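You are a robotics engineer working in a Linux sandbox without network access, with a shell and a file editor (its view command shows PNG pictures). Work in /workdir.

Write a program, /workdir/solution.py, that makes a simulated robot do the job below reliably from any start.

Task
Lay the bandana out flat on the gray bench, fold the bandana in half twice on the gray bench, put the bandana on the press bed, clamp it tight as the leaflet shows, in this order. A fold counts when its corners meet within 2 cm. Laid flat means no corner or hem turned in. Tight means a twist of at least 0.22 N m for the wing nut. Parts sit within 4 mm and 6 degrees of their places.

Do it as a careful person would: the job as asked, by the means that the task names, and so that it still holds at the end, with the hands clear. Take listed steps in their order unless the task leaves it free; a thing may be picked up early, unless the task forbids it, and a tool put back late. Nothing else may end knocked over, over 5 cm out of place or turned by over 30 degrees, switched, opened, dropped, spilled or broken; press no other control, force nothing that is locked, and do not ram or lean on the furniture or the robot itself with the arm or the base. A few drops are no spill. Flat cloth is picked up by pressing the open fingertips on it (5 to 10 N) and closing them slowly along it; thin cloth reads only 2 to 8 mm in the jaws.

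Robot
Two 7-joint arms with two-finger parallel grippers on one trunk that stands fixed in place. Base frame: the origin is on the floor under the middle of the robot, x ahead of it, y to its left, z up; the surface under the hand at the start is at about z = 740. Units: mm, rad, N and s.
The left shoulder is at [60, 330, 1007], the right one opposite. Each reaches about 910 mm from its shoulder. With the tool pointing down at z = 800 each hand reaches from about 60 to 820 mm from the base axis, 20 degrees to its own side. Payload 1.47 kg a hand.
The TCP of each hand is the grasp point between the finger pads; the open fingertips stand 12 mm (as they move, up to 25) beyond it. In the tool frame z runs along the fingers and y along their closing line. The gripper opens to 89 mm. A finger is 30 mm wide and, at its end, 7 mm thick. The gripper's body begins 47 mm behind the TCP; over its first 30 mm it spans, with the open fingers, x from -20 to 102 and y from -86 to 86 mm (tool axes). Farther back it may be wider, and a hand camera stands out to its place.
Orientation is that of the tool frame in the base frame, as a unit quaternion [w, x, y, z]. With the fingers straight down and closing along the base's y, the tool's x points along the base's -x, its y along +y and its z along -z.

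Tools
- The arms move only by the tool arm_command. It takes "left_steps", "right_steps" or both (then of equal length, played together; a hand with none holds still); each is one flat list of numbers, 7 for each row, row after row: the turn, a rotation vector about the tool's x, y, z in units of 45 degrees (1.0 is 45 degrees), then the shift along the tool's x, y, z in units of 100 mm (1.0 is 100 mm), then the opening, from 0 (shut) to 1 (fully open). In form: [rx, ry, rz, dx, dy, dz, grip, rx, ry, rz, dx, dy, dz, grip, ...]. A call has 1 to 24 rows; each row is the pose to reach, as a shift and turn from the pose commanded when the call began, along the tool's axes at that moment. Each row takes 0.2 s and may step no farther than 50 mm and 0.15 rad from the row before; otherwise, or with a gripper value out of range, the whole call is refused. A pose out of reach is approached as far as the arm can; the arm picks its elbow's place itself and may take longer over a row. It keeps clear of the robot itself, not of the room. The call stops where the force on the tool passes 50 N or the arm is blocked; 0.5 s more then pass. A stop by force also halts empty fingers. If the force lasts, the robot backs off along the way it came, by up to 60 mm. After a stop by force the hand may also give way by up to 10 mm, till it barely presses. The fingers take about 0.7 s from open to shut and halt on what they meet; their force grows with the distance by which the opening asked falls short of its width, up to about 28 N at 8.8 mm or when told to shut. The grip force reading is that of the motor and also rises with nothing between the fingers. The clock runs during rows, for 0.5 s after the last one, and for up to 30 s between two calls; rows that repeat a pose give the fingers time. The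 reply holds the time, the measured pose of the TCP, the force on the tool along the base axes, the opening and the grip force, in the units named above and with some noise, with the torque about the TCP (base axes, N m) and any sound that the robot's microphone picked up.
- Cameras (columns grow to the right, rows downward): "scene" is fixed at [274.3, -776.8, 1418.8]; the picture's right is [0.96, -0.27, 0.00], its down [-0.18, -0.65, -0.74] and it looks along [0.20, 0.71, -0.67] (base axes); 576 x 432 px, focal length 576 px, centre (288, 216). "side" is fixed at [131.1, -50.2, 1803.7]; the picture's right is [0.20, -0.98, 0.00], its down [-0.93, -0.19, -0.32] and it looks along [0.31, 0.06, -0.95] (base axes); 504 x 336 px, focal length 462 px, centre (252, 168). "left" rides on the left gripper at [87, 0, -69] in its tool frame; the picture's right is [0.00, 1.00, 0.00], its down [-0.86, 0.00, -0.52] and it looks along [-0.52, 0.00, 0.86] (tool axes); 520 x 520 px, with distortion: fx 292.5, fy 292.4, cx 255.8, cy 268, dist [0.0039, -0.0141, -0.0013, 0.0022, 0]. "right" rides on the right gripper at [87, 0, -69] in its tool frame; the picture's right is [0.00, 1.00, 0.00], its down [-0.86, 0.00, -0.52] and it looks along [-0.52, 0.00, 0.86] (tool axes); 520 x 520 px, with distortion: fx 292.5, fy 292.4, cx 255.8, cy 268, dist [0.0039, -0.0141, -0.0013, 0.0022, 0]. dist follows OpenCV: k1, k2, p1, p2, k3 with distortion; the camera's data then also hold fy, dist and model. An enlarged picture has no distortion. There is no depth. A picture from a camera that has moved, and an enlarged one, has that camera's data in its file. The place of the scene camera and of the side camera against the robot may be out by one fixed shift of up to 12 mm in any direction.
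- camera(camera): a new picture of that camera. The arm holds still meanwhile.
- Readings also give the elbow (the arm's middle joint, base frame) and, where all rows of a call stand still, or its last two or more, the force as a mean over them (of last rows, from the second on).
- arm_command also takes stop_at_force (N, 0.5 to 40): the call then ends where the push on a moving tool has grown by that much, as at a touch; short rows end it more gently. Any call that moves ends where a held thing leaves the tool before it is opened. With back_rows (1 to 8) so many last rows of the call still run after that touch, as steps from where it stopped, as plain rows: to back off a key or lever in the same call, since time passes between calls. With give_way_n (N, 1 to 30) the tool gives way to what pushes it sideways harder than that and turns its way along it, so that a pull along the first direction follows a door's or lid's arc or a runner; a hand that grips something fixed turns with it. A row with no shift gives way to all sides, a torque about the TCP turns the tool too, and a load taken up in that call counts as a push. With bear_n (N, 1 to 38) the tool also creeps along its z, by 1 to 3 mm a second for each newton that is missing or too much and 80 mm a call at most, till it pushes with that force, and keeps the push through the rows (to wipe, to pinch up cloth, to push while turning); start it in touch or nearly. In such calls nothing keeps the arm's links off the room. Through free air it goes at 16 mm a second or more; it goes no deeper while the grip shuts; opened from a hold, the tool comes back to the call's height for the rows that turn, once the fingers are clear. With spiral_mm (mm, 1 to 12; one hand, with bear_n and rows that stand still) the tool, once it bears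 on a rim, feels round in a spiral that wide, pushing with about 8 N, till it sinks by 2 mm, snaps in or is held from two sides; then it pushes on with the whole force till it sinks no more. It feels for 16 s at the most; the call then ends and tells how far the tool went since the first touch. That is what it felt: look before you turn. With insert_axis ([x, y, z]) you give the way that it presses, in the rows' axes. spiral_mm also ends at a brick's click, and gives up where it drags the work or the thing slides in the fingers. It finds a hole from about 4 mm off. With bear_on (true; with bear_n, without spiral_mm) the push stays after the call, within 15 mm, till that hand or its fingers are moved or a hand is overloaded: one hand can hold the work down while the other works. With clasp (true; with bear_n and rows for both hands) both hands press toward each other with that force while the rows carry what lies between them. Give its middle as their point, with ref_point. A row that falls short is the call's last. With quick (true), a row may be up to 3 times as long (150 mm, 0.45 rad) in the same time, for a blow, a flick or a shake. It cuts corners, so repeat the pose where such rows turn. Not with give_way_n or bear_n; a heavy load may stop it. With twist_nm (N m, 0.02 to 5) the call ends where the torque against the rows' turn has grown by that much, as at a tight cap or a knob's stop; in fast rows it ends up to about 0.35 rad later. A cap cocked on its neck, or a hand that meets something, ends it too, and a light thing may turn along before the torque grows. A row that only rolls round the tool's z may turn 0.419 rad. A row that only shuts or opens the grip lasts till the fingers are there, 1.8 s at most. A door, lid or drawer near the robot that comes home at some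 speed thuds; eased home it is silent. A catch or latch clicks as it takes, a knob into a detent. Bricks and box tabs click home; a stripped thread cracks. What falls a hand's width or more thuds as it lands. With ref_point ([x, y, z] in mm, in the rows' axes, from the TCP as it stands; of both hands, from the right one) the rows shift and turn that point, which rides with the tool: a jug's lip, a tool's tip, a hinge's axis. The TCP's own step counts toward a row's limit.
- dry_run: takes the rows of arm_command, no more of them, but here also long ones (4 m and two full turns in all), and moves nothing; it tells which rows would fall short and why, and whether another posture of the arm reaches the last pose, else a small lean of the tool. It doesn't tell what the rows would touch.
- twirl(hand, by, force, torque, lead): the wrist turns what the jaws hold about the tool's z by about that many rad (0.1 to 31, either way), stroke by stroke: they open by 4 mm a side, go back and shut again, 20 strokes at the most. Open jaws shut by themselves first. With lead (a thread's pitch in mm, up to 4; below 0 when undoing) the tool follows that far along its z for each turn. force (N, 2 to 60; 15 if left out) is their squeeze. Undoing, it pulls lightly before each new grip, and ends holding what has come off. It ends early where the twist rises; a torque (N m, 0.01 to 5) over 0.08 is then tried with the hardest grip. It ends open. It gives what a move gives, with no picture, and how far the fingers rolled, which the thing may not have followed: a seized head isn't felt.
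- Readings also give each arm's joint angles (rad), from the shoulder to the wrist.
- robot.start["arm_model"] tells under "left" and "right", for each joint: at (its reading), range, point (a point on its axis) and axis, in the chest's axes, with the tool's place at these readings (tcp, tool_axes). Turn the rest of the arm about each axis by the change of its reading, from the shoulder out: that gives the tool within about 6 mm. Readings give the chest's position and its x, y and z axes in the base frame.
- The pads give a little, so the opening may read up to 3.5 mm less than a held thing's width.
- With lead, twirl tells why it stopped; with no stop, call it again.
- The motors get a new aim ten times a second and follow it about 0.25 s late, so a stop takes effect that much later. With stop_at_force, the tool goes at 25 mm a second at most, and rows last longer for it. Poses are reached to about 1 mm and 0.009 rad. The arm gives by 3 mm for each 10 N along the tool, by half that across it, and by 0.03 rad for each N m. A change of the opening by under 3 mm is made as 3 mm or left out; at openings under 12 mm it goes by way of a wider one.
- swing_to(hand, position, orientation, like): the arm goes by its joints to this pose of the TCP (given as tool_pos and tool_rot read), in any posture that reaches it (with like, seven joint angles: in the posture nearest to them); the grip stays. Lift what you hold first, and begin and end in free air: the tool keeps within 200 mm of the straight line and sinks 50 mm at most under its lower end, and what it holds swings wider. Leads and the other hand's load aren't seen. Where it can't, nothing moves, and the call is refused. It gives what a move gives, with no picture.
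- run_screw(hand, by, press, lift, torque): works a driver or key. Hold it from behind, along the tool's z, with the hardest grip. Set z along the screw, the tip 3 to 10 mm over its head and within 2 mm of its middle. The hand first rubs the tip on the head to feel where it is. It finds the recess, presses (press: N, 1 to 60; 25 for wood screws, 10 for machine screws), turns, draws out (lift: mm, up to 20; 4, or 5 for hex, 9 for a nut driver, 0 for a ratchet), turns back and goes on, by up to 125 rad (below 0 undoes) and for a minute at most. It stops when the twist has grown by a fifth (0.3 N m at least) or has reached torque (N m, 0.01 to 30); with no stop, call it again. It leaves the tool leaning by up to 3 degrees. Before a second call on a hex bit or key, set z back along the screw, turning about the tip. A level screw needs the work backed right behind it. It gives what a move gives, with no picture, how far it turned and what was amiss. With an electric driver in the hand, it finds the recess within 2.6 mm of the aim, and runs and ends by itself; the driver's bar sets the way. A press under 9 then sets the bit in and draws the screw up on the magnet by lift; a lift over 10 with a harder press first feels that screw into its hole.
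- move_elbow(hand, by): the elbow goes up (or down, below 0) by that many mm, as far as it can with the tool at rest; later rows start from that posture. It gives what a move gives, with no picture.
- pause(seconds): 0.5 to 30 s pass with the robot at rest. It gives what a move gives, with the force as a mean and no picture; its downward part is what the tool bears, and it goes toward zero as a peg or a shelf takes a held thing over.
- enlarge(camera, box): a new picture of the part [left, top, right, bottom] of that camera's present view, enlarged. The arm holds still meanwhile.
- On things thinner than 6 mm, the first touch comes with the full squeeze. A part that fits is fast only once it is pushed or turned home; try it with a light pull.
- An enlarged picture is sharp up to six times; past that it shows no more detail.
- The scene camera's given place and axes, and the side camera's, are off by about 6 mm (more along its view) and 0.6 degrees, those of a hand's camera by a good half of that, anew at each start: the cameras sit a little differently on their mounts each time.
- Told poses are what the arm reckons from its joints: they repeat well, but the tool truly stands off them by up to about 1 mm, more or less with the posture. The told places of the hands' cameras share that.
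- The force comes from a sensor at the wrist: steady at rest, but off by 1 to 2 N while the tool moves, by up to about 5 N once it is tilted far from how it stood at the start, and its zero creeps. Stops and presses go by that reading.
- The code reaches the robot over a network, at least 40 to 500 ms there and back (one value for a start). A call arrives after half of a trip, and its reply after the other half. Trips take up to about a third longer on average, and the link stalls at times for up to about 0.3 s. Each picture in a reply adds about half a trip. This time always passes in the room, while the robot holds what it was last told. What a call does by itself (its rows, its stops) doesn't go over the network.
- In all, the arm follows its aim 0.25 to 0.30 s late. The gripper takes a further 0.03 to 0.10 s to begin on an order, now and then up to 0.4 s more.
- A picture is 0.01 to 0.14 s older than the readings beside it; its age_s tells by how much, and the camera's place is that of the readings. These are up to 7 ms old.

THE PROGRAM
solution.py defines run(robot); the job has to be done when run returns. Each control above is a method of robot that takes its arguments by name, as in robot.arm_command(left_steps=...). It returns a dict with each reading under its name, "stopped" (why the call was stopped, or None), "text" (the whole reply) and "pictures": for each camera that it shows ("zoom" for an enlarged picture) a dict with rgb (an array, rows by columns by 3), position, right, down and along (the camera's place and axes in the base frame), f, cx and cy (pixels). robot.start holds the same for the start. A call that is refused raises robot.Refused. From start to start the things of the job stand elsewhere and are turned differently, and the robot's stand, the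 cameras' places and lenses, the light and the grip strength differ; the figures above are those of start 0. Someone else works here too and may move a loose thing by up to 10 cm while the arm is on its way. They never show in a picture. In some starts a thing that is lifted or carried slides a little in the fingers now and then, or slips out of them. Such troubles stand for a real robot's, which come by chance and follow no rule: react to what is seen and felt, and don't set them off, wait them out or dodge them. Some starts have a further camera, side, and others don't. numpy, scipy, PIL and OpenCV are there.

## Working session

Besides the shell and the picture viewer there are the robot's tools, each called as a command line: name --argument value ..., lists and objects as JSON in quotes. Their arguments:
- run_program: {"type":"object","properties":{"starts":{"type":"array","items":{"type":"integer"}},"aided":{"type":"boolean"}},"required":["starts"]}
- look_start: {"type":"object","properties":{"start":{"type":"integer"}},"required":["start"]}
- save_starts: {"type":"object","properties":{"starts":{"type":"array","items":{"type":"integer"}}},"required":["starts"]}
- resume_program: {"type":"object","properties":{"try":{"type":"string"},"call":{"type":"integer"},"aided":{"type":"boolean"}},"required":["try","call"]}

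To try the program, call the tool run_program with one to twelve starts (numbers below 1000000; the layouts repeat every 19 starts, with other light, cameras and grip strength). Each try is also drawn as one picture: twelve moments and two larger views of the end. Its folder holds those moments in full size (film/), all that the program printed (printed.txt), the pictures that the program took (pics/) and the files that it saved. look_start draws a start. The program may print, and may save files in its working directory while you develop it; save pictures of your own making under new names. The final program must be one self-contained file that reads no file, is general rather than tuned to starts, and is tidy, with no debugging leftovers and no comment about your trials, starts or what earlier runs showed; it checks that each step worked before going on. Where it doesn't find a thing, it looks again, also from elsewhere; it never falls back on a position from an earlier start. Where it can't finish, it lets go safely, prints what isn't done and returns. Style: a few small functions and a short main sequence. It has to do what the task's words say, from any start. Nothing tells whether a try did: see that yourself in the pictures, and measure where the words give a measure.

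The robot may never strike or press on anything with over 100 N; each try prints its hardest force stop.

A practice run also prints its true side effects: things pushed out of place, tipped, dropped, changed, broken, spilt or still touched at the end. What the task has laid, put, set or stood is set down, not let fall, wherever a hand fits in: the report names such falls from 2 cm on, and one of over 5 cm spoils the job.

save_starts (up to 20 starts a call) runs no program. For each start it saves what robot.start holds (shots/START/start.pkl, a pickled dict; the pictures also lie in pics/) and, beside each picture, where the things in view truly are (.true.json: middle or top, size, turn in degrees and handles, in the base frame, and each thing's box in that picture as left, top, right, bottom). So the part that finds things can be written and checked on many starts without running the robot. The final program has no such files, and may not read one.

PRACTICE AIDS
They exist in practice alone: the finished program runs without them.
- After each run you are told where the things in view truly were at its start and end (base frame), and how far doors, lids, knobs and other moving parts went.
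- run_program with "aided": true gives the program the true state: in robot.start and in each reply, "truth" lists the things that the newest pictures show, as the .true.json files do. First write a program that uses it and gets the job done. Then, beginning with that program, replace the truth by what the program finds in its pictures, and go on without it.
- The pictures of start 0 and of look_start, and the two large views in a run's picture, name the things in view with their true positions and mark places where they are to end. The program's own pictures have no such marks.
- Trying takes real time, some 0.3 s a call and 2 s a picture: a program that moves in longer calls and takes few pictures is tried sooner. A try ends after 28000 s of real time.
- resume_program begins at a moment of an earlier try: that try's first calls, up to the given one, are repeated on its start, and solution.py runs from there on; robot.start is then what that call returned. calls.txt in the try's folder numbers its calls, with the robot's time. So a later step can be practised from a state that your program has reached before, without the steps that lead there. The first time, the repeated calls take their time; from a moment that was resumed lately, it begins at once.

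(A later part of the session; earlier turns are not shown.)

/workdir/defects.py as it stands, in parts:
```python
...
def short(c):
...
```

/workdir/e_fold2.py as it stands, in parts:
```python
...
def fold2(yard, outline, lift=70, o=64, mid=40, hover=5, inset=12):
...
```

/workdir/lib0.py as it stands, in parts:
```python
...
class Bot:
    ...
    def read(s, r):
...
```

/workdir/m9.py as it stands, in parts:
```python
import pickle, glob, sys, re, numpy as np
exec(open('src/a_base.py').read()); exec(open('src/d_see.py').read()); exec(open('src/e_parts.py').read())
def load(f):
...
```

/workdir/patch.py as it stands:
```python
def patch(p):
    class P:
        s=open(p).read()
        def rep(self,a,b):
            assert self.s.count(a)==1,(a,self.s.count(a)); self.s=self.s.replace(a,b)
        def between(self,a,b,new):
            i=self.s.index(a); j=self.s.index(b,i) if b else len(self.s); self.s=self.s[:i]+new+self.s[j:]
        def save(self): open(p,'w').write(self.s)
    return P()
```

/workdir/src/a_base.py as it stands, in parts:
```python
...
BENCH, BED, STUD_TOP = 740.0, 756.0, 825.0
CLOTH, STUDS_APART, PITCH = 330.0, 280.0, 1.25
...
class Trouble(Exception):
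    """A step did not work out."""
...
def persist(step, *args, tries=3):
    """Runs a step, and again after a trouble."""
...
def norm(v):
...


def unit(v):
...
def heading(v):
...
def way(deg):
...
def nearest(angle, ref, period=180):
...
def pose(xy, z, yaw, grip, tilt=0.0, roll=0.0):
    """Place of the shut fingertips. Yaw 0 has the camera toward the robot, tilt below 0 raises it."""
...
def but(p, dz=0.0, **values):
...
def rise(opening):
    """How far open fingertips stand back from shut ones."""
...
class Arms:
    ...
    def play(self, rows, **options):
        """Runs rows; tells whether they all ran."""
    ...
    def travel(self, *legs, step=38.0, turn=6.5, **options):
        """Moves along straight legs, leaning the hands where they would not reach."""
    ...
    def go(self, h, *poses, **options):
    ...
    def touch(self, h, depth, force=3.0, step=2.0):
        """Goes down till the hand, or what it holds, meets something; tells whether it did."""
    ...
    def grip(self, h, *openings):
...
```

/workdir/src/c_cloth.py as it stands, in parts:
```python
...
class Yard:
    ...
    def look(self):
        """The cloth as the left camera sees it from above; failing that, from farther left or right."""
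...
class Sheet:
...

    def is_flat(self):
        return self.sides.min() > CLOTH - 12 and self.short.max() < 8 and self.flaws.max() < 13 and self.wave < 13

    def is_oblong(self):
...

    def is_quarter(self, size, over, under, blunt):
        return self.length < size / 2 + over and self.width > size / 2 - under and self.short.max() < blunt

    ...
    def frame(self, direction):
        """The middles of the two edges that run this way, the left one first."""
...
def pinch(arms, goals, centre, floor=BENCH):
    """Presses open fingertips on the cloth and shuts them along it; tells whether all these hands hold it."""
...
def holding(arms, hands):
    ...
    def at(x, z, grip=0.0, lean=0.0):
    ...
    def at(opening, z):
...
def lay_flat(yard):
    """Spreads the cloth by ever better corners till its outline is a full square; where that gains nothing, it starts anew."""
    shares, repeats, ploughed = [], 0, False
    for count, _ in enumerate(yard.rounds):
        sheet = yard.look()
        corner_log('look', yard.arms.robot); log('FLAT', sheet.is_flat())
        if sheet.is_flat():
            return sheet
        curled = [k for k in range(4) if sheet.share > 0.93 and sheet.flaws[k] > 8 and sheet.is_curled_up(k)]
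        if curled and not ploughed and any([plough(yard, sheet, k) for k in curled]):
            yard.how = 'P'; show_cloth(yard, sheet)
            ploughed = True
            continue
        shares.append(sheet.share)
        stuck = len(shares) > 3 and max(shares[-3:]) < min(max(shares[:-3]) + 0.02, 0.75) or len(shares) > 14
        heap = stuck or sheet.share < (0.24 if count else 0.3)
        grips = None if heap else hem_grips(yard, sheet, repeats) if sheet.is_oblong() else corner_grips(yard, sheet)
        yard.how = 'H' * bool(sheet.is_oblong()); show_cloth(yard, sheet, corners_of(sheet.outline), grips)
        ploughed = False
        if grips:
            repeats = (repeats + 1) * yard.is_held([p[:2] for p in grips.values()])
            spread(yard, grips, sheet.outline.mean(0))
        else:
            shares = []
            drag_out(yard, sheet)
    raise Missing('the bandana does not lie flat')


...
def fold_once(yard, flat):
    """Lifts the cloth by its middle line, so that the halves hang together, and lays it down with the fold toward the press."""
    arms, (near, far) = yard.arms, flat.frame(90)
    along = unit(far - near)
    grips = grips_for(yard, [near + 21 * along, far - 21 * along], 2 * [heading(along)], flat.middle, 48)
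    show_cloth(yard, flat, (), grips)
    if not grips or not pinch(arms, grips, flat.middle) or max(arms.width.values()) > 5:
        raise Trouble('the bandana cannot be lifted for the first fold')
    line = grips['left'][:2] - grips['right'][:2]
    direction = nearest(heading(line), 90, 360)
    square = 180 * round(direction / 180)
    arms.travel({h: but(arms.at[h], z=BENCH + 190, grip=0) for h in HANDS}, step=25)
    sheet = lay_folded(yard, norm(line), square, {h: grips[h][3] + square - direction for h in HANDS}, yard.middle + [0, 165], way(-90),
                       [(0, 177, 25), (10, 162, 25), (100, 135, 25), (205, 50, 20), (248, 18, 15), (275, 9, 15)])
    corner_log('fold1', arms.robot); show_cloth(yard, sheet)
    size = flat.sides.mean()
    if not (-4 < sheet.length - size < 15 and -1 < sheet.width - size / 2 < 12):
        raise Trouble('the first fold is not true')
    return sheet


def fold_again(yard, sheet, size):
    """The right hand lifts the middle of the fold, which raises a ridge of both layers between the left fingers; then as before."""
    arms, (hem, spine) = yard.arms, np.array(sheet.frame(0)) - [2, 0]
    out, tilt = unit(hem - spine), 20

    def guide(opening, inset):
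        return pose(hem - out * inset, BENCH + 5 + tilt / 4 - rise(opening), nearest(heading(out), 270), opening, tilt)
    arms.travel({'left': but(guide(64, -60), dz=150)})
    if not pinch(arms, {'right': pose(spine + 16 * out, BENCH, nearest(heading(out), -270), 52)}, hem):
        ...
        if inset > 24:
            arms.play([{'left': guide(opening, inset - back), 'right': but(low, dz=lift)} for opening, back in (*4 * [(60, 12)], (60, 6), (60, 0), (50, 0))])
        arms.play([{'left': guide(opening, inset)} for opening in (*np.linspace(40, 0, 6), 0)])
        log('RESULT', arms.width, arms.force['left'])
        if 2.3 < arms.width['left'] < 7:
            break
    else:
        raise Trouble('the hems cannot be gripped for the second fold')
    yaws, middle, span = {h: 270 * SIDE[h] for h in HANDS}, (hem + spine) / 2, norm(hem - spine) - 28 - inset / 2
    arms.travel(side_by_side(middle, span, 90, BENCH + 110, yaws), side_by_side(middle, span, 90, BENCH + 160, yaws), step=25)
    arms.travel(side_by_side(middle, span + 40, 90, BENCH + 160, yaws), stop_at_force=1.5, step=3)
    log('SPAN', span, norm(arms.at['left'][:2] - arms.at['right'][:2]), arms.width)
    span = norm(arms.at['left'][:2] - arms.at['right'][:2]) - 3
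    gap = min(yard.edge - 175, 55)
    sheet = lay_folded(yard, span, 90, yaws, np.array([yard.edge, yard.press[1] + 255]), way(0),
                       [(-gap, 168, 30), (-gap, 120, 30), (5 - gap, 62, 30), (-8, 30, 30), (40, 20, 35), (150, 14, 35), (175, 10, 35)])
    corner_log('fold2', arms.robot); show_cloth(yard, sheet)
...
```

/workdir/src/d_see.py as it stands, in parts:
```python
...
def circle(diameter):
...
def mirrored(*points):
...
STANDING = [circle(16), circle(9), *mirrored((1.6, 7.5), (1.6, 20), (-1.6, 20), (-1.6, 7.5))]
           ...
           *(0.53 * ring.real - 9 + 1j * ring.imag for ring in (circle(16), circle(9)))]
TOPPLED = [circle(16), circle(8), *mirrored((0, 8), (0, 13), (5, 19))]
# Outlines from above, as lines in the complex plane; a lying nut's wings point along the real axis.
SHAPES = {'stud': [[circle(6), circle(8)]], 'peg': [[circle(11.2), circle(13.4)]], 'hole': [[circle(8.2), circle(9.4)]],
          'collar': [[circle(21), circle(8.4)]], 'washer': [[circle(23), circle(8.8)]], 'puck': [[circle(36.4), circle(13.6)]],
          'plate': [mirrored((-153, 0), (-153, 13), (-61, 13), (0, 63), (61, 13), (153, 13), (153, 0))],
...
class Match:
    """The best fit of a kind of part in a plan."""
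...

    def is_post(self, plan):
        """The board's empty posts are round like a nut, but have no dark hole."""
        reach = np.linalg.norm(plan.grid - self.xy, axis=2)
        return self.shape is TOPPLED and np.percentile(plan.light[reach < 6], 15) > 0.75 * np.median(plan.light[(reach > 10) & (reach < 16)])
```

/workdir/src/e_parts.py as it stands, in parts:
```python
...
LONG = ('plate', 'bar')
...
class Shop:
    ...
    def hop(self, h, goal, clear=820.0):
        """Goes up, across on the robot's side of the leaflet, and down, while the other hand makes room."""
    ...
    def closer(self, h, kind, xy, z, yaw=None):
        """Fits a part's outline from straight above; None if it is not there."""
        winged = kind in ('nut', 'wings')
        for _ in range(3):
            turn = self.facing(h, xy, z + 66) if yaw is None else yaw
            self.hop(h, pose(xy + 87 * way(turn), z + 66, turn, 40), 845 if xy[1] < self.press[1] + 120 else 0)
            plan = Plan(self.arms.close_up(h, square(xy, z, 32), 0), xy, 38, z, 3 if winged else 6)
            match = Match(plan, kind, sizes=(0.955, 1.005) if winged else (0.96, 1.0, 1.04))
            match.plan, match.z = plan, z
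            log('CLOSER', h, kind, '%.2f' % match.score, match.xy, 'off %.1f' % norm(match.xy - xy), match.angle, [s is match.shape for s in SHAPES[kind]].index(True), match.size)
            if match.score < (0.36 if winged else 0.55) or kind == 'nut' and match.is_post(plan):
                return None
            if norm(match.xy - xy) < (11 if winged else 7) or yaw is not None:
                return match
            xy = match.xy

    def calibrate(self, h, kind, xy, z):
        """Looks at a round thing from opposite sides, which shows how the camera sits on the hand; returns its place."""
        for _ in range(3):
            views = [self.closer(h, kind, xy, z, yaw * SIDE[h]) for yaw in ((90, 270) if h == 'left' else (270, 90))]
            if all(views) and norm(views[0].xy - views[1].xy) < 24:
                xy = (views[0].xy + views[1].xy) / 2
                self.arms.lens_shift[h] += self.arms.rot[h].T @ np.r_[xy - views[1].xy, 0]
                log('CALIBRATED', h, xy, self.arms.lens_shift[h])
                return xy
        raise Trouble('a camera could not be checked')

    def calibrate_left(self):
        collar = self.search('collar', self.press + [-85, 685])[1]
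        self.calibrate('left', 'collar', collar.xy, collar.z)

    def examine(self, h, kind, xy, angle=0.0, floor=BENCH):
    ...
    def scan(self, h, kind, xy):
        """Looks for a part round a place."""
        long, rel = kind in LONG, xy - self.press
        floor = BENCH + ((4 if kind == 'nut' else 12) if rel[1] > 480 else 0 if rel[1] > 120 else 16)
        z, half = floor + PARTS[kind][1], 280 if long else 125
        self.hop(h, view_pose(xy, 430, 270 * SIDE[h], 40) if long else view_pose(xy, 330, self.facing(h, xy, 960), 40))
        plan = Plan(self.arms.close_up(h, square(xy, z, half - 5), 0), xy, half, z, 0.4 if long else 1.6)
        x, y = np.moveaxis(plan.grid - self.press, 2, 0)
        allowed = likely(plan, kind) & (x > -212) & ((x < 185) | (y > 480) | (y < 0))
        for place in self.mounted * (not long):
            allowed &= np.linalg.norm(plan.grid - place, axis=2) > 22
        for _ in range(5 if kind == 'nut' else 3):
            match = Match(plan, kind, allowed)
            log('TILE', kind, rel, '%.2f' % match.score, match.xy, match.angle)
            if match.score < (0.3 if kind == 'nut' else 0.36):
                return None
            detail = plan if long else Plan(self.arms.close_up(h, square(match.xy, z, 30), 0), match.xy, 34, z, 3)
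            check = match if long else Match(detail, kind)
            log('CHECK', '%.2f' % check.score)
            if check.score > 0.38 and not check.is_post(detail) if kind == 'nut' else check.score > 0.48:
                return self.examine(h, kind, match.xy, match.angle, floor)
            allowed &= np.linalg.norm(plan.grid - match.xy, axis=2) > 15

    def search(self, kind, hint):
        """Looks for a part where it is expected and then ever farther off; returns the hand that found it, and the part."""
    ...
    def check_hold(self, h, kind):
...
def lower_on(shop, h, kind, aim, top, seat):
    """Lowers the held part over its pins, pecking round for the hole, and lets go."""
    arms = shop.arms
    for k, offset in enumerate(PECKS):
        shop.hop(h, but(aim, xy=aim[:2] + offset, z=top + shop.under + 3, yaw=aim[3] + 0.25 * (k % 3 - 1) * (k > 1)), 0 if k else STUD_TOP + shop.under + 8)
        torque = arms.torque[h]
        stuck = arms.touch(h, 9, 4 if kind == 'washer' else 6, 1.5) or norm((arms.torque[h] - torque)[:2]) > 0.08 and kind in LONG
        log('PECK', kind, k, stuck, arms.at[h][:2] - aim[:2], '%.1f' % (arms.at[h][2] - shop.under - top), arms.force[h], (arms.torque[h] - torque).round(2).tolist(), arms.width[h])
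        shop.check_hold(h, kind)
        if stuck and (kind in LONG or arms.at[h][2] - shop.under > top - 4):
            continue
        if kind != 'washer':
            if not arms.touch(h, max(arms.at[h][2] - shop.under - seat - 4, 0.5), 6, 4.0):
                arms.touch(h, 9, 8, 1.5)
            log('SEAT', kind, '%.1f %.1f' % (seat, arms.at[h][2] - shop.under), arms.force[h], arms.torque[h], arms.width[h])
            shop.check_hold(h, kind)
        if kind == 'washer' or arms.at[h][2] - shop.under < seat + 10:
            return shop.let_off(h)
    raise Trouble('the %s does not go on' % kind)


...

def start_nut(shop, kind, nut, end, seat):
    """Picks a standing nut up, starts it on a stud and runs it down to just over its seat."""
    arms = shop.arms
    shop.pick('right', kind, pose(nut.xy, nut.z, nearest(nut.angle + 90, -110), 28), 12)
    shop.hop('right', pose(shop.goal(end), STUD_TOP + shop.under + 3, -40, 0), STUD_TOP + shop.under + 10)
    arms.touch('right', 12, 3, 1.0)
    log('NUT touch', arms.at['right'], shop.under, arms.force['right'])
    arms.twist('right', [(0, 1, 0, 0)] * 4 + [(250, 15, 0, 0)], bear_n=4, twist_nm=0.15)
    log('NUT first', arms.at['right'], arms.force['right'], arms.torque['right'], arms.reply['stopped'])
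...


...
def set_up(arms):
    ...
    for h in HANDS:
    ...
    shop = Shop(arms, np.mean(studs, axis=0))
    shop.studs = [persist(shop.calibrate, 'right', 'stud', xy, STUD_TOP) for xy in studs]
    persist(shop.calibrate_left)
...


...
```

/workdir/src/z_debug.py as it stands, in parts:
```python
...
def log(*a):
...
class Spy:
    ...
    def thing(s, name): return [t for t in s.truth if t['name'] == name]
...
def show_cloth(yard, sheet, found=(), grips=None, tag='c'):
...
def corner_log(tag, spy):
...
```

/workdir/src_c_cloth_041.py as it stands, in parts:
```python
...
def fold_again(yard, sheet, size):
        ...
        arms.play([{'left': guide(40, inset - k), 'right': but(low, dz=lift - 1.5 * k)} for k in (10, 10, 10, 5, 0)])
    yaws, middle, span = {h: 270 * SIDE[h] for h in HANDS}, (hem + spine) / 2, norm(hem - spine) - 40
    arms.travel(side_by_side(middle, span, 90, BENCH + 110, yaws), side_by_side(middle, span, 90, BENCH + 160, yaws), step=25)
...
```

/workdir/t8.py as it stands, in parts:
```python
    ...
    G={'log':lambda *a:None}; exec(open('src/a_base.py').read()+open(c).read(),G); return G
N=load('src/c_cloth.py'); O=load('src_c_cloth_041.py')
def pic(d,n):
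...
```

View /workdir/v/a.png

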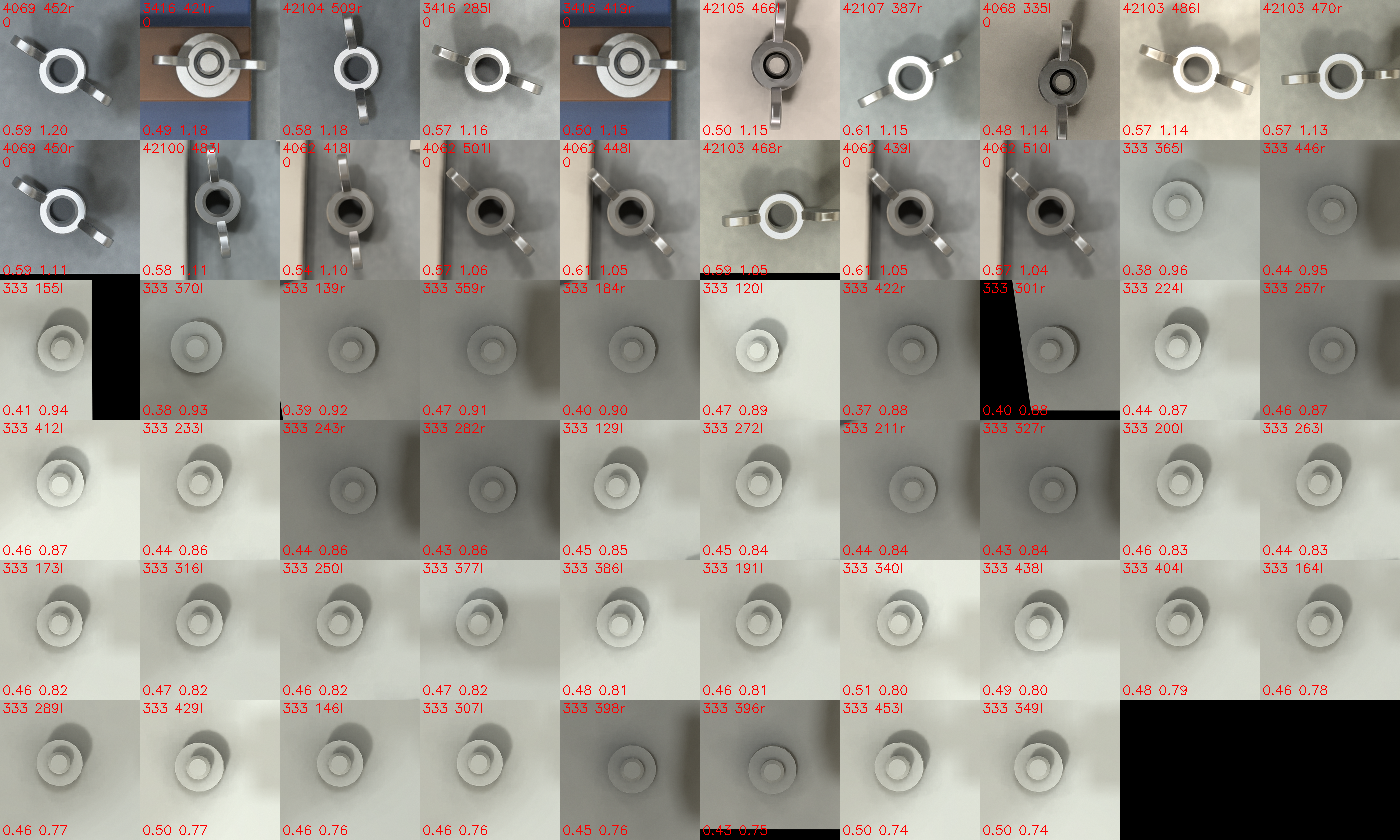

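```bash
cd /workdir && cp -r src src_042 && python3 - <<'E'
from patch import patch
f=patch('src/d_see.py')
f.rep("""TOPPLED = [circle(16), circle(8), *mirrored((0, 8), (0, 13), (5, 19))]
""","""TOPPLED = [circle(16), circle(8), *mirrored((0, 8), (0, 13), (5, 19))]
WASHER = [circle(23), circle(8.8)]
""")
f.rep("""'peg': [[circle(11.2), circle(13.4)]], 'hole'""","""'post': [[circle(15.6), circle(6.6)]], 'hole'""")
f.rep("""'washer': [[circle(23), circle(8.8)]]""","""'washer': [WASHER]""")
f.between("    def is_post(self, plan):",None,'''    def is_post(self, plan):
        """The board's empty posts are round too, but smaller than a washer and without a nut's dark hole."""
        reach = np.linalg.norm(plan.grid - self.xy, axis=2)
        if self.shape is WASHER:
            return Match(plan, 'post', reach < 3, (0.96, 1.0, 1.04)).score > self.score
        return self.shape is TOPPLED and np.percentile(plan.light[reach < 6], 15) > 0.75 * np.median(plan.light[(reach > 10) & (reach < 16)])
''')
f.save()

f=patch('src/e_parts.py')
f.rep("""            match = Match(plan, kind, sizes=(0.955, 1.005) if winged else (0.96, 1.0, 1.04))
            match.plan, match.z = plan, z
""","""            match = Match(plan, kind, sizes=(0.955, 1.005) if winged else (0.96, 1.0, 1.04, 1.08))
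""")
f.rep("""            if match.score < (0.36 if winged else 0.55) or kind == 'nut' and match.is_post(plan):
                return None
""","""            if match.score < (0.36 if winged else 0.55) or match.is_post(plan):
                return None
            if match.shape is TOPPLED:
                match = max(Match(plan, 'wings', sizes=(0.955, 1.005, 1.05)), match, key=lambda m: m.score * (0.95 if m.shape is TOPPLED else 1))
                log('REMATCH', match.shape is STANDING, '%.2f' % match.score)
            match.plan, match.z = plan, z
""")
f.rep('''which shows how the camera sits on the hand; returns its place."""''','''which shows how the camera sits on the hand; returns the thing."""''')
f.rep("""                log('CALIBRATED', h, xy, self.arms.lens_shift[h])
                return xy
""","""                log('CALIBRATED', h, xy, self.arms.lens_shift[h])
                views[1].xy = xy
                return views[1]
""")
f.rep("""        collar = self.search('collar', self.press + [-85, 685])[1]
        self.calibrate('left', 'collar', collar.xy, collar.z)
""",'''        """The left camera measures the cloth, so its height is checked too, by how large a collar looks."""
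        collar = self.search('collar', self.press + [-85, 685])[1]
        size = Match(self.calibrate('left', 'collar', collar.xy, collar.z).plan, 'collar', sizes=np.arange(0.94, 1.2, 0.01)).size
        self.arms.lens_shift['left'][2] += np.clip(120 * (1 - 1.07 / size), -7, 7)
        log('HEIGHT', size, self.arms.lens_shift['left'])
''')
f.rep("persist(shop.calibrate, 'right', 'stud', xy, STUD_TOP) for","persist(shop.calibrate, 'right', 'stud', xy, STUD_TOP).xy for")
f.rep("""            check = match if long else Match(detail, kind)
""","""            check = match if long else Match(detail, kind, sizes=(1.0, 1.06) if kind == 'washer' else (1.0,))
""")
f.rep("""            if check.score > 0.38 and not check.is_post(detail) if kind == 'nut' else check.score > 0.48:
""","""            if check.score > (0.38 if kind == 'nut' else 0.48) and not check.is_post(detail):
""")
f.rep("for _ in range(5 if kind == 'nut' else 3):","for _ in range(5 if kind in ('washer', 'nut') else 3):")
f.rep("""        torque = arms.torque[h]
        stuck = arms.touch(h, 9, 4 if kind == 'washer' else 6, 1.5) or norm((arms.torque[h] - torque)[:2]) > 0.08 and kind in LONG
""","""        force, torque = arms.force[h], arms.torque[h]
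        stuck = arms.touch(h, 9, 4 if kind == 'washer' else 6, 1.5)
        stuck = stuck or kind in LONG and (norm((arms.torque[h] - torque)[:2]) > 0.13 or norm(arms.force[h] - force) > 2)
""")
f.rep("arms.force[h], (arms.torque[h] - torque).round(2).tolist()","arms.force[h] - force, (arms.torque[h] - torque).round(2).tolist()")
f.rep("""def start_nut(shop, kind, nut, end, seat):""",'''def tip_over(shop):
    """Sets the held nut down on the free bench and pushes it over with a finger."""
    arms = shop.arms
    shop.hop('right', pose(shop.spot, BENCH + shop.under + 12, -110, 0), STUD_TOP + shop.under + 10)
    arms.touch('right', 30, step=2.5)
    p = but(arms.at['right'], grip=60)
    arms.grip('right', 22, 60, 60)
    arms.go('right', but(p, xy=p[:2] + 40 * way(p[3] + 90)), step=8)


def start_nut(shop, kind, nut, end, seat):''')
f.rep("""    arms.touch('right', 12, 3, 1.0)
    log('NUT touch', arms.at['right'], shop.under, arms.force['right'])
""","""    met = arms.touch('right', 14, 3, 1.0)
    log('NUT touch', met, arms.at['right'], shop.under, arms.force['right'])
    shop.check_hold('right', kind)
    if not met:
        tip_over(shop)
        raise Trouble('the nut stood on its wings')
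""")
f.save()
E
grep -n "'peg'" src/*.py; for s in 103 104 106; do echo == $s; grep -h "NUT\|PECK plate\|PECK bar" runs/042_start$s/log.txt | head -8; done; grep -h "PECK plate\|PECK bar" runs/04[02]_*/log.txt | cut -c1-120 | awk '{print}' | head -90
```

```text
== 103
PECK plate 0 False [0.1 0. ] -6.2 [-0.8  1.5 -0.4] [0.03, 0.01, -0.05] 13.9
PECK bar 0 False [-0.  0.] -5.4 [-0.7  0.7  0.7] [-0.02, 0.04, -0.01] 28.1
NUT touch [ 392.4 -134.2  817.7  -39.9    0.1    0.1    0. ] 1.180200048011443 [-0.5  1.2  1.8]
NUT first [ 392.5 -134.8  806.6 -290.1    0.1   -0.1    0. ] [ 0.  -1.3  1.8] [-0.2 -0.1 -0. ] None
NUT touch [ 673.2 -134.2  824.5  -39.9   -0.1   -0.     0. ] 1.270049943763297 [-1.   0.6  2.1]
NUT first [ 672.9 -134.3  818.8 -290.1    0.2    0.     0. ] [-1.3  0.6  4.1] [-0.1 -0.1  0. ] None
== 104
PECK plate 0 False [-0.2 -0.1] -6.3 [-0.8 -0.3 -1.4] [-0.03, -0.03, 0.01] 14.0
PECK bar 0 False [0.1 0. ] -6.1 [-0.5  0.6 -0.7] [-0.04, 0.02, -0.02] 28.1
NUT touch [ 292.9 -186.3  818.2  -40.    -0.    -0.1    0. ] 1.3000000354359145 [-0.4 -0.2  0. ]
NUT first [ 293.6 -184.9  803.5 -290.2    0.3    0.1    0. ] [-2.   3.7  4.3] [ 0.  -0.1  0. ] None
NUT touch [ 573.1 -187.4  825.9  -40.1    0.     0.     0. ] 0.7100000000000364 [-0.3 -0.5  0.3]
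NUT first [ 573.3 -186.9  826.  -290.4    0.4   -0.     0. ] [-2.  -0.1  5.2] [ 0.1 -0.   0. ] None
NUT touch [ 573.6 -186.9  826.   -40.    -0.    -0.3    0. ] 0.9799499803056051 [-0.5 -0.7  0.6]
NUT first [ 573.1 -186.4  826.2 -290.    -0.1    0.2    0. ] [-0.6  0.2  2.4] [ 0.1 -0.1  0. ] None
== 106
PECK plate 0 False [ 0.7 -0.1] -3.7 [ 3.3 -0.9  1.5] [0.0, -0.02, 0.06] 14.0
PECK plate 0 False [ 0.2 -0.1] -5.8 [ 0.   0.2 -0.7] [-0.03, 0.02, -0.01] 14.0
PECK bar 0 False [-0.1 -0.2] -6.8 [ 0.9  0.4 -0.2] [-0.06, 0.05, 0.0] 28.1
PECK plate 0 True [ 1.4 -0.6] -2.2 [-0.1 -0.6 -0.2] [0.01, -0.09, 0.01] 14.1
PECK plate 1 False [-0.4 -0. ] -5.6 [-0.1 -1.4 -1.1] [-0.03, 0.0, 0.0] 14.1
PECK bar 0 True [ 0.6 -0.5] -0.9 [-0.4 -0.6 -0.5] [0.0, 0.01, 0.0] 27.9
PECK bar 1 False [-0.1  0.1] -6.0 [-0.1 -0.8 -0.6] [0.03, 0.0, 0.0] 27.9
PECK plate 0 False [-0.  -0.2] -7.3 [ 0.3 -0.3 -1.2] [0.01, 0.02, 0.01] 13.9
PECK bar 0 False [-0.2 -0.2] -6.0 [ 0.4  0.1 -0.6] [0.06, 0.02, 0.0] 28.1
PECK plate 0 False [-0.2 -0.1] -6.7 [-0.3  0.1 -1.3] [0.03, -0.05, -0.01] 14.1
PECK bar 0 False [-0.1 -0.2] -6.5 [-0.4  0.1 -0.7] [0.01, -0.05, 0.0] 27.9
PECK plate 0 False [-0.3 -0.1] -6.3 [ 0.2 -0.2 -1.5] [0.03, -0.04, 0.04] 14.0
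PECK plate 0 False [-0.3 -0. ] -5.3 [ 0.  -0.3 -1.2] [-0.04, 0.01, 0.03] 13.9
PECK bar 0 False [ 0.5 -0.2] -6.7 [-0.1 -0.3 -0.1] [0.04, 0.04, -0.02] 28.1
PECK plate 0 False [-0.1 -0.1] -6.6 [-0.5 -0.2 -1.1] [0.04, -0.02, -0.02] 14.1
PECK bar 0 False [-0.2 -0.4] -6.2 [-0.4  0.1 -0.5] [-0.01, 0.0, 0.01] 28.0
PECK plate 0 False [-0.2 -0.2] -5.6 [-0.2 -0.2 -1.1] [0.0, -0.01, 0.02] 14.0
PECK bar 0 False [-0.1  0.2] -6.1 [-0.6 -0.1 -0.5] [0.01, -0.01, 0.01] 28.1
PECK plate 0 True [2.1 0. ] -2.0 [ 0.  -0.2  0.1] [0.02, -0.15, 0.0] 14.0
PECK plate 1 False [-0.8 -0. ] -6.4 [ 0.1 -0.2 -0.9] [0.04, -0.06, -0.01] 14.0
PECK bar 0 False [-0.3 -0. ] -5.6 [ 1.  -0.6 -0.5] [0.03, 0.05, 0.05] 28.0
PECK plate 0 True [ 0.2 -0.2] -7.4 [-1.6  0.4 -0.5] [0.01, 0.09, 0.02] 13.9
PECK plate 1 False [-0.1 -0. ] -5.8 [-0.3 -0.1 -0.8] [0.01, 0.01, 0.0] 13.9
PECK bar 0 True [ 0.3 -0.1] -5.7 [-0.3 -0.1 -0.6] [-0.03, 0.08, -0.05] 28.1
PECK bar 1 False [0.1 0. ] -6.3 [-0.4  0.2 -0.2] [-0.02, 0.0, 0.01] 28.1
PECK plate 0 True [ 0.1 -0. ] -5.3 [ 0.  -1.1 -0.9] [0.1, -0.05, 0.02] 13.9
PECK plate 1 False [ 0.1 -0. ] -6.5 [ 0.3 -0.5 -1. ] [-0.06, -0.02, -0.03] 13.9
PECK bar 0 False [0.2 0. ] -6.1 [ 0.4 -0.3  0.2] [-0.05, -0.01, -0.01] 27.9
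PECK plate 0 False [-0.1  0. ] -5.2 [-0.5  0.6 -1.9] [-0.03, 0.01, 0.02] 14.0
PECK bar 0 False [-0.2 -0.1] -6.5 [ 1.6 -1.  -0.6] [-0.06, 0.0, 0.22] 28.0
PECK plate 0 False [0.1 0. ] -6.2 [-0.8  1.5 -0.4] [0.03, 0.01, -0.05] 13.9
PECK bar 0 False [-0.  0.] -5.4 [-0.7  0.7  0.7] [-0.02, 0.04, -0.01] 28.1
PECK plate 0 False [-0.2 -0.1] -6.3 [-0.8 -0.3 -1.4] [-0.03, -0.03, 0.01] 14.0
PECK bar 0 False [0.1 0. ] -6.1 [-0.5  0.6 -0.7] [-0.04, 0.02, -0.02] 28.1
PECK plate 0 True [0.3 0.2] -5.9 [-0.2 -0.5 -2.2] [0.05, -0.07, -0.01] 14.1
PECK plate 1 False [0.3 0.1] -5.8 [ 0.1 -0.5 -2.4] [0.03, 0.05, -0.01] 14.1
PECK bar 0 False [-0.2 -0.3] -7.1 [-0.2 -0.7 -1.5] [0.03, 0.0, 0.0] 27.9
PECK plate 0 False [ 0.7 -0.1] -3.7 [ 3.3 -0.9  1.5] [0.0, -0.02, 0.06] 14.0
PECK plate 0 False [ 0.  -0.3] -6.5 [-0.6  0.6 -1.2] [0.01, -0.02, 0.0] 14.1
PECK bar 0 False [ 0.3 -0.1] -7.1 [-0.9  0.  -0.6] [0.01, 0.01, 0.0] 28.0
PECK plate 0 False [-0.3 -0.2] -7.1 [ 0.   0.  -1.2] [-0.01, -0.03, 0.0] 14.1
PECK bar 0 False [-0.2 -0.1] -5.7 [-0.1 -0.3 -0.7] [0.03, 0.01, 0.0] 28.1
PECK plate 0 False [-0.9 -0.3] -7.0 [ 0.4 -0.6 -1.4] [-0.01, 0.0, 0.0] 14.0
PECK bar 0 False [0.4 0. ] -6.6 [ 0.2 -0.6 -0.6] [0.0, -0.01, 0.0] 28.1
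PECK plate 0 False [ 0.  -0.3] -5.7 [ 0.1  0.  -1.5] [-0.02, 0.02, 0.01] 14.0
PECK bar 0 False [-0.4 -0. ] -5.9 [ 0.1  0.1 -0.9] [-0.04, 0.02, 0.01] 28.0
PECK plate 0 False [-0.1 -0.3] -6.0 [ 0.4  1.  -1.5] [-0.04, 0.02, 0.01] 14.0
PECK bar 0 False [ 0.1 -0.1] -6.3 [ 0.3  1.  -1.1] [-0.02, 0.02, 0.0] 28.1
```

```bash
cd /workdir && for d in runs/042_* runs/040_*; do echo -n "${d:5:3} ${d:14}: "; awk '/^PINCH/{p=$0} /^RESULT/{gsub(/[\[\](),{}:\x27]/," ",p); split(p,a," "); gsub(/[\[\](),{}:\x27]/," "); printf "[try%s sp %s L %s] ", a[2], a[4], $3} /^TROUBLE/{printf "T(%s %s %s) ", $3,$4,$NF} /^CORNERS fold2/{for(i=1;i<=NF;i++) if($i=="max") printf "max%s ", $(i+1)} /CLOTH DONE/{printf "DONE"}' $d/log.txt; echo; done; grep -h -B3 -A6 "^RESULT" runs/042_start107/log.txt | cut -c1-220 | head -40
```

```text
042 100: [try0 sp 2.7 L 3.1] DONE
042 101: [try0 sp 2.1 L 2.3] [try0 sp 2.1 L 2.7] T(second fold true) [try0 sp 2.7 L 3.1] T(second fold true) 
042 102: [try0 sp 2.0 L 2.0] [try0 sp 2.0 L 2.0] [try0 sp 2.0 L 2.0] T(hems cannot fold) [try0 sp 3.1 L 3.1] DONE
042 103: [try0 sp 2.6 L 2.0] [try0 sp 2.6 L 2.3] [try0 sp 2.6 L 2.6] T(second fold true) [try0 sp 3.3 L 3.3] DONET(nut is stud) T(nut is stud) T(nut is stud) 
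042 104: [try0 sp 2.9 L 3.1] DONE
042 105: [try0 sp 3.2 L 3.6] DONE
042 106: [try0 sp 3.2 L 2.9] DONE
042 107: [try0 sp 3.5 L 12.5] [try0 sp 3.5 L 3.2] DONE
042 108: [try0 sp 3.7 L 3.3] DONE
042 109: [try0 sp 7.0 L 0.0] [try0 sp 7.0 L 1.2] [try0 sp 7.0 L 2.7] T(second fold true) [try0 sp 2.3 L 3.9] DONE
042 110: [try0 sp 2.8 L 3.1] DONE
042 111: [try0 sp 3.1 L 3.1] DONE
040 57: [try0 sp 8.4 L 0.0] [try0 sp 8.4 L 0.0] [try0 sp 8.4 L 0.0] T(hems cannot fold) T(bandana cannot fold) 
040 59: [try0 sp 3.2 L 3.2] max10 DONE
040 60: [try0 sp 2.7 L 2.4] max40 T(second fold true) [try0 sp 2.7 L 4.5] max16 DONE
040 62: [try0 sp 2.9 L 3.1] max9 DONE
040 64: [try0 sp 3.1 L 3.1] max8 DONE
040 65: [try0 sp 3.7 L 3.7] max8 DONE
040 67: [try0 sp 2.7 L 3.2] max13 DONE
040 68: [try0 sp 2.9 L 3.2] max13 DONE
040 69: [try0 sp 3.2 L 3.2] max12 DONE
040 71: [try0 sp 5.6 L 3.2] max9 DONE
040 73: [try0 sp 3.2 L 3.2] max10 DONE
040 75: [try0 sp 2.7 L 3.2] max9 T(bandana did shape) 
98 arm_c 249.4 1127s  l[507.2, 167.1, 767.6] F[-0.1, 0.8, 0.0] T0.0 w64.0 q[ 0.3 -0.   1.2] e1264 
99 arm_c 252.5 1143s  l[507.1, 155.5, 770.8] F[0.1, 1.0, -0.4] T-0.01 w40.0 q[ 0.3 -0.   1.3] e1265 r[506.6, 19.2, 852.5] F[-0.3, -0.2, -0.4] T0.01 w3.5 q[0.5 0.4 2.4] e1244 
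100 arm_c 264.3 1189s  l[507.1, 155.0, 773.8] F[0.0, 0.6, -0.1] T-0.02 w12.5 q[ 0.3 -0.   1.3] e1266 
RESULT {'left': 12.5, 'right': 3.5} [ 0.   0.6 -0.1]
101 arm_c 266.9 1200s  l[507.1, 143.3, 770.0] F[0.1, 0.8, -0.2] T-0.01 w49.6 q[ 0.4 -0.   1.3] e1263 r[508.9, 20.9, 856.2] F[-0.6, 0.0, -0.2] T0.01 w3.5 q[0.5 0.4 2.4] e1244 
102 arm_c 279.1 1251s  l[507.2, 143.5, 774.2] F[0.0, 0.8, -0.3] T0.0 w3.2 q[ 0.3 -0.   1.3] e1265 
RESULT {'left': 3.2, 'right': 3.5} [ 0.   0.8 -0.3]
103 arm_c 281.1 1269s  l[507.3, 148.3, 924.7] F[0.3, 0.5, -0.2] T-0.01 w3.2 q[ 0.1 -0.2  1.9] e1294 r[506.6, 26.8, 925.8] F[-0.5, -0.2, 0.4] T0.0 w3.5 q[0.4 0.5 2.4] e1256 
104 arm_c 282.6 1280s {'stop_at_force': 1.5} l[506.8, 154.6, 924.0] F[0.1, -0.4, -0.9] T-0.01 w3.2 q[ 0.1 -0.2  1.9] e1294 r[506.3, 20.4, 925.1] F[-0.5, 0.8, 0.6] T0.01 w3.5 q[0.4 0.5 2.4] e1258 stopped in row 4 (right h
SPAN 120.98069703305615 134.0948871553079 {'left': 3.2, 'right': 3.5}
105 arm_c 285.9 1308s  l[267.8, 135.9, 929.9] F[-1.3, 0.0, 0.0] T0.01 w3.2 q[-0.2 -0.1  2. ] e1304 r[267.6, 5.3, 928.7] F[-0.2, 0.1, 0.0] T0.0 w3.5 q[0.1 0.6 2.3] e1295 
held {'left': 3.2, 'right': 3.5}
106 arm_c 289.9 1347s  l[500.1, 135.9, 770.7] F[-1.3, 0.6, 0.6] T0.04 w3.2 q[ 0.8 -0.2  1.8] e1181 r[500.2, 5.9, 771.3] F[-0.9, 0.2, -0.1] T0.02 w3.5 q[1.  0.4 2.2] e1120 
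```

```bash
cd /workdir && python3 - <<'E'
import glob,re,numpy as np
rows=[]
for d in sorted(glob.glob('runs/03[7-9]_*')+glob.glob('runs/04[02]_*')):
    try: L=open(d+'/log.txt').read().split('\n')
    except: continue
    flat=None; last=None; state=None; res=[]
    for i,l in enumerate(L):
        if l.startswith('SHEET'):
            m=re.match(r'SHEET box (\d+) (\d+) area ([\d.]+) short \[(.*?)\] sides \[(.*?)\]',l)
            if not m: continue
            last=(int(m[1]),int(m[2]),float(m[3]),max(map(float,m[4].split())),np.mean(list(map(float,m[5].split()))))
            if state=='span' and flat:
                nxt=' '.join(L[i+1:i+3]); mx=re.search(r'CORNERS fold2.*?max (\d+)',nxt)
                rows.append((round(last[2]/(flat[4]/330)**2,3),d[5:8],d[14:],'len %+.0f wid %+.0f short %.0f'%(last[0]-flat[4]/2,last[1]-flat[4]/2,last[3]),'true',mx[1] if mx else '?',res,'REJ' if 'second fold' in ' '.join(L[i+1:i+8]) else '')); state=None; res=[]
        if l.startswith('FLAT True'): flat=last; res=[]
        if l.startswith('RESULT'): res.append(re.findall(r'[\d.]+',l)[0])
        if l.startswith('SPAN'): state='span'
for r in sorted(rows): print(*r)
E
```

```text
0.249 040 65 len +3 wid +2 short 3 true 8 ['3.7'] 
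0.249 042 103 len +4 wid +2 short 4 true ? ['3.3'] 
0.25 037 43 len +4 wid +2 short 5 true 8 ['3.2'] 
0.25 042 107 len +8 wid +2 short 5 true ? ['12.5', '3.2'] 
0.251 040 73 len +7 wid +2 short 3 true 10 ['3.2'] 
0.252 037 39 len +7 wid +3 short 3 true 13 ['3.1'] 
0.252 042 100 len +6 wid +3 short 4 true ? ['3.1'] 
0.252 042 111 len +6 wid +4 short 3 true ? ['3.1'] 
0.254 037 38 len +7 wid +3 short 4 true 10 ['3.1'] 
0.254 040 62 len +6 wid +4 short 3 true 9 ['3.1'] 
0.255 040 64 len +6 wid +6 short 2 true 8 ['3.1'] 
0.255 040 69 len +6 wid +4 short 3 true 12 ['3.2'] 
0.256 040 60 len +7 wid +3 short 3 true 16 ['4.5'] 
0.256 040 75 len +9 wid +6 short 3 true 9 ['3.2'] 
0.256 042 105 len +5 wid +3 short 3 true ? ['3.6'] 
0.257 037 36 len +9 wid +5 short 3 true 13 ['3.2'] 
0.257 040 59 len +6 wid +6 short 2 true 10 ['3.2'] 
0.257 040 71 len +7 wid +5 short 3 true 9 ['3.2'] 
0.257 042 108 len +7 wid +5 short 3 true ? ['3.3'] 
0.258 042 109 len +8 wid +8 short 3 true ? ['3.9'] 
0.258 042 110 len +9 wid +3 short 7 true ? ['3.1'] 
0.259 042 102 len +11 wid +5 short 7 true ? ['3.1'] 
0.26 042 101 len +13 wid +4 short 3 true ? ['3.1'] REJ
0.26 042 104 len +7 wid +7 short 4 true ? ['3.1'] 
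0.262 042 106 len +10 wid +4 short 8 true ? ['2.9'] 
0.263 040 67 len +8 wid +8 short 4 true 13 ['3.2'] 
0.267 040 60 len +22 wid +6 short 27 true 40 ['2.4'] REJ
0.268 040 68 len +9 wid +9 short 6 true 13 ['3.2'] 
0.272 042 101 len +21 wid +18 short 32 true ? ['2.3', '2.7'] REJ
0.281 042 109 len +21 wid +11 short 7 true ? ['0.0', '1.2', '2.7'] REJ
0.285 042 103 len +50 wid +14 short 13 true ? ['2.0', '2.3', '2.6'] REJ
```

```bash
cd /workdir && python3 - <<'E'
from patch import patch
f=patch('src/c_cloth.py')
f.rep("""    def is_flat(self):
        return self.sides.min() > CLOTH - 12 and self.short.max() < 8 and self.flaws.max() < 13 and self.wave < 13
""","""    def is_flat(self, skew):
        return self.sides.min() > CLOTH - 12 and self.short.max() < 8 and self.flaws.max() < skew and self.wave < 13
""")
f.rep("""    def is_quarter(self, size""","""    def is_half(self, size):
        return -4 < self.length - size < 15 and -1 < self.width - size / 2 < 12

    def is_quarter(self, size""")
f.rep("""log('FLAT', sheet.is_flat())
        if sheet.is_flat():""","""log('FLAT', sheet.is_flat(np.interp(count, [6, 14], [13, 16])))
        if sheet.is_flat(np.interp(count, [6, 14], [13, 16])):""")
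f.rep("""    size = flat.sides.mean()
    if not (-4 < sheet.length - size < 15 and -1 < sheet.width - size / 2 < 12):
""","""    if not sheet.is_half(flat.sides.mean()):
""")
f.between("def fold_again(yard, sheet, size):","    yaws, middle, span =",'''def guide(hem, spine, opening, inset):
    """The left hand over the open edge of the doubled cloth, tilted so that its fingers take in both hems."""
    out = unit(hem - spine)
    return pose(hem - out * inset, BENCH + 10 - rise(opening), nearest(heading(out), 270), opening, 20)


def pinch_fold(yard, sheet, size):
    """The right hand pinches the middle of the fold; a bite that is not just the two layers is smoothed out and taken anew."""
    arms = yard.arms
    for inset, opening, least in ((16, 52, 2.65), (11, 56, 2.65), (20, 52, 2.2)):
        hem, spine = np.array(sheet.frame(0)) - [2, 0]
        arms.travel({'left': but(guide(hem, spine, 64, -60), dz=150)})
        pinch(arms, {'right': pose(spine + inset * unit(hem - spine), BENCH, nearest(heading(hem - spine), -270), opening)}, hem)
        if least < arms.width['right'] < 6.3 and not forced(yard, inset):
            return hem, spine
        if holding(arms, ['right']):
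            arms.play([{'right': but(arms.at['right'], grip=w)} for w in np.linspace(arms.width['right'], opening, 8)], bear_n=5)
        arms.go('right', but(arms.at['right'], dz=130))
        sheet = yard.look()
        corner_log('smoothed', arms.robot); show_cloth(yard, sheet)
        if not sheet.is_half(size):
            break
    raise Trouble('the bandana cannot be lifted for the second fold')


def fold_again(yard, sheet, size):
    """The right hand lifts the middle of the fold, which raises a ridge of both layers between the left fingers; then as before."""
    arms, (hem, spine) = yard.arms, pinch_fold(yard, sheet, size)
    arms.go('left', but(guide(hem, spine, 64, 12), dz=60), guide(hem, spine, 64, 12), step=20)
    low = but(arms.at['right'], grip=0)
    arms.play([{'left': guide(hem, spine, 64 - 24 * k, 12 + 12 * k), 'right': but(low, dz=90 * k)} for k in np.linspace(0, 1, 12)])
    arms.play([{'left': guide(hem, spine, opening, 24)} for opening in (*np.linspace(40, 0, 6), 0)])
    log('RESULT', arms.width, arms.force['left'])
    if not 2.65 < arms.width['left'] < 7:
        raise Trouble('the hems cannot be gripped for the second fold')
''')
f.rep("norm(hem - spine) - 28 - inset / 2","norm(hem - spine) - 40")
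f.save()
E
grep -n "yaws, middle, span" -A6 src/c_cloth.py
```

```text
539:    yaws, middle, span = {h: 270 * SIDE[h] for h in HANDS}, (hem + spine) / 2, norm(hem - spine) - 40
540-    arms.travel(side_by_side(middle, span, 90, BENCH + 110, yaws), side_by_side(middle, span, 90, BENCH + 160, yaws), step=25)
541-    arms.travel(side_by_side(middle, span + 40, 90, BENCH + 160, yaws), stop_at_force=1.5, step=3)
542-    log('SPAN', span, norm(arms.at['left'][:2] - arms.at['right'][:2]), arms.width)
543-    span = norm(arms.at['left'][:2] - arms.at['right'][:2]) - 3
544-    gap = min(yard.edge - 175, 55)
545-    sheet = lay_folded(yard, span, 90, yaws, np.array([yard.edge, yard.press[1] + 255]), way(0),
```

```bash
cd /workdir && for s in 103 104; do echo == $s; awk '/^FELT bar/{c++} c>=2' runs/042_start$s/log.txt | grep -v "arm_c\|TILE\|CHECK\|swing" | awk '/ pic /{n=$1; next} {print n, $0}' | cut -c1-150 | awk '/NUT first/{print; exit} {print}'; done; head -5 runs/042_start103/calls.txt | cut -c1-300
```

```text
== 103
 FELT bar 808.6004494956659 808.3000500150545
448 CLOSER left nut 0.59 [349.1 535.1] off 1.7 162 0 1.005
448 PICK left nut floor 748.1 [348.9 535.1 748.7 180.   -0.    0.    0. ] 37.0 [ 1.1 -0.4  0.2]
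457 CLOSER left nut 0.59 [470.7 125.5] off 2.1 282 0 1.005
457 PICK left nut floor 740.1 [472.5 116.7 740.7 102.    0.   -0.1   0. ] 38.0 [ 1.  -0.7  0.4]
468 CLOSER right nut 0.59 [473.  135.5] off 12.4 102 2 0.955
470 CLOSER right nut 0.57 [473.3 135.8] off 0.5 102 2 1.005
476 CLOSER left nut 0.60 [473.4 135.1] off 0.5 84 1 0.955
476 PICK left nut floor 740.1 [473.2 135.3 740.7 135.1   0.   -0.    0. ] 15.5 [ 1.2 -0.2  0.2]
486 CLOSER left nut 0.57 [467.3 123.5] off 2.7 282 2 1.005
486 PICK left nut floor 740.3 [469.2 114.6 740.9 102.1  -0.1  -0.    0. ] 38.3 [ 0.9 -0.6  0.4]
498 CLOSER right nut 0.39 [478.  147.2] off 25.0 60 3 1.005
500 CLOSER right nut 0.51 [478.  146.8] off 0.3 60 3 1.005
506 CLOSER left nut 0.48 [478.2 146.7] off 1.5 60 3 1.005
506 PICK left nut floor 740.3 [477.9 146.5 741.4 225.    0.1   0.1   0. ] 37.6 [ 1.1 -0.7  0. ]
515 CLOSER left nut 0.49 [469.  121.5] off 2.2 294 3 1.005
515 PICK left nut floor 740.1 [472.7 113.2 740.9 114.    0.    0.    0. ] 38.3 [ 1.3 -0.3  0.2]
527 CLOSER right nut 0.70 [466.3 126.5] off 4.7 240 0 0.955
533 CLOSER left nut 0.71 [466.6 126.1] off 1.4 240 0 0.955
533 PICK left nut floor 740.4 [466.4 125.9 741.1  90.   -0.1  -0.    0. ] 33.3 [ 1.  -0.7 -0.2]
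542 CLOSER left nut 0.70 [483.7 113.8] off 16.7 66 1 1.005
544 CLOSER left nut 0.65 [482.7 114.5] off 1.2 66 1 1.005
547 CLOSER right nut 0.62 [484.  114.5] off 16.6 66 1 1.005
549 CLOSER right nut 0.67 [482.7 115.2] off 1.5 66 1 1.005
549 PICK right nut floor 740.0 [482.7 115.4 741.  -24.   -0.1   0.1   0. ] 15.5 [-0.8  1.   1.8]
549 NUT touch [ 392.4 -134.2  817.7  -39.9    0.1    0.1    0. ] 1.180200048011443 [-0.5  1.2  1.8]
549 NUT first [ 392.5 -134.8  806.6 -290.1    0.1   -0.1    0. ] [ 0.  -1.3  1.8] [-0.2 -0.1 -0. ] None
== 104
 FELT bar 808.3008002288655 808.2
380 CLOSER left nut 0.66 [239.8 458. ] off 1.5 48 0 0.955
380 PICK left nut floor 748.3 [239.7 457.9 750.3 210.    4.    0.4   0. ] 15.6 [-0.1 -0.1  0.1]
389 CLOSER left nut 0.61 [397.5  56.2] off 14.1 126 1 1.005
391 CLOSER left nut 0.58 [398.2  57.2] off 1.2 126 1 1.005
394 CLOSER right nut 0.65 [398.5  54.8] off 15.0 126 1 0.955
396 CLOSER right nut 0.65 [399.2  55.2] off 0.7 126 1 0.955
396 PICK right nut floor 739.8 [ 399.    55.1  741.1 -143.9   -0.    -0.     0. ] 15.6 [-0.3 -0.2  0. ]
396 NUT touch [ 292.9 -186.3  818.2  -40.    -0.    -0.1    0. ] 1.3000000354359145 [-0.4 -0.2  0. ]
396 NUT first [ 293.6 -184.9  803.5 -290.2    0.3    0.1    0. ] [-2.   3.7  4.3] [ 0.  -0.1  0. ] None
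1 3.0 s swing_to
2 6.5 s swing_to
3 7.8 s arm_command
4 7.9 s enlarge
5 13.5 s arm_command
```

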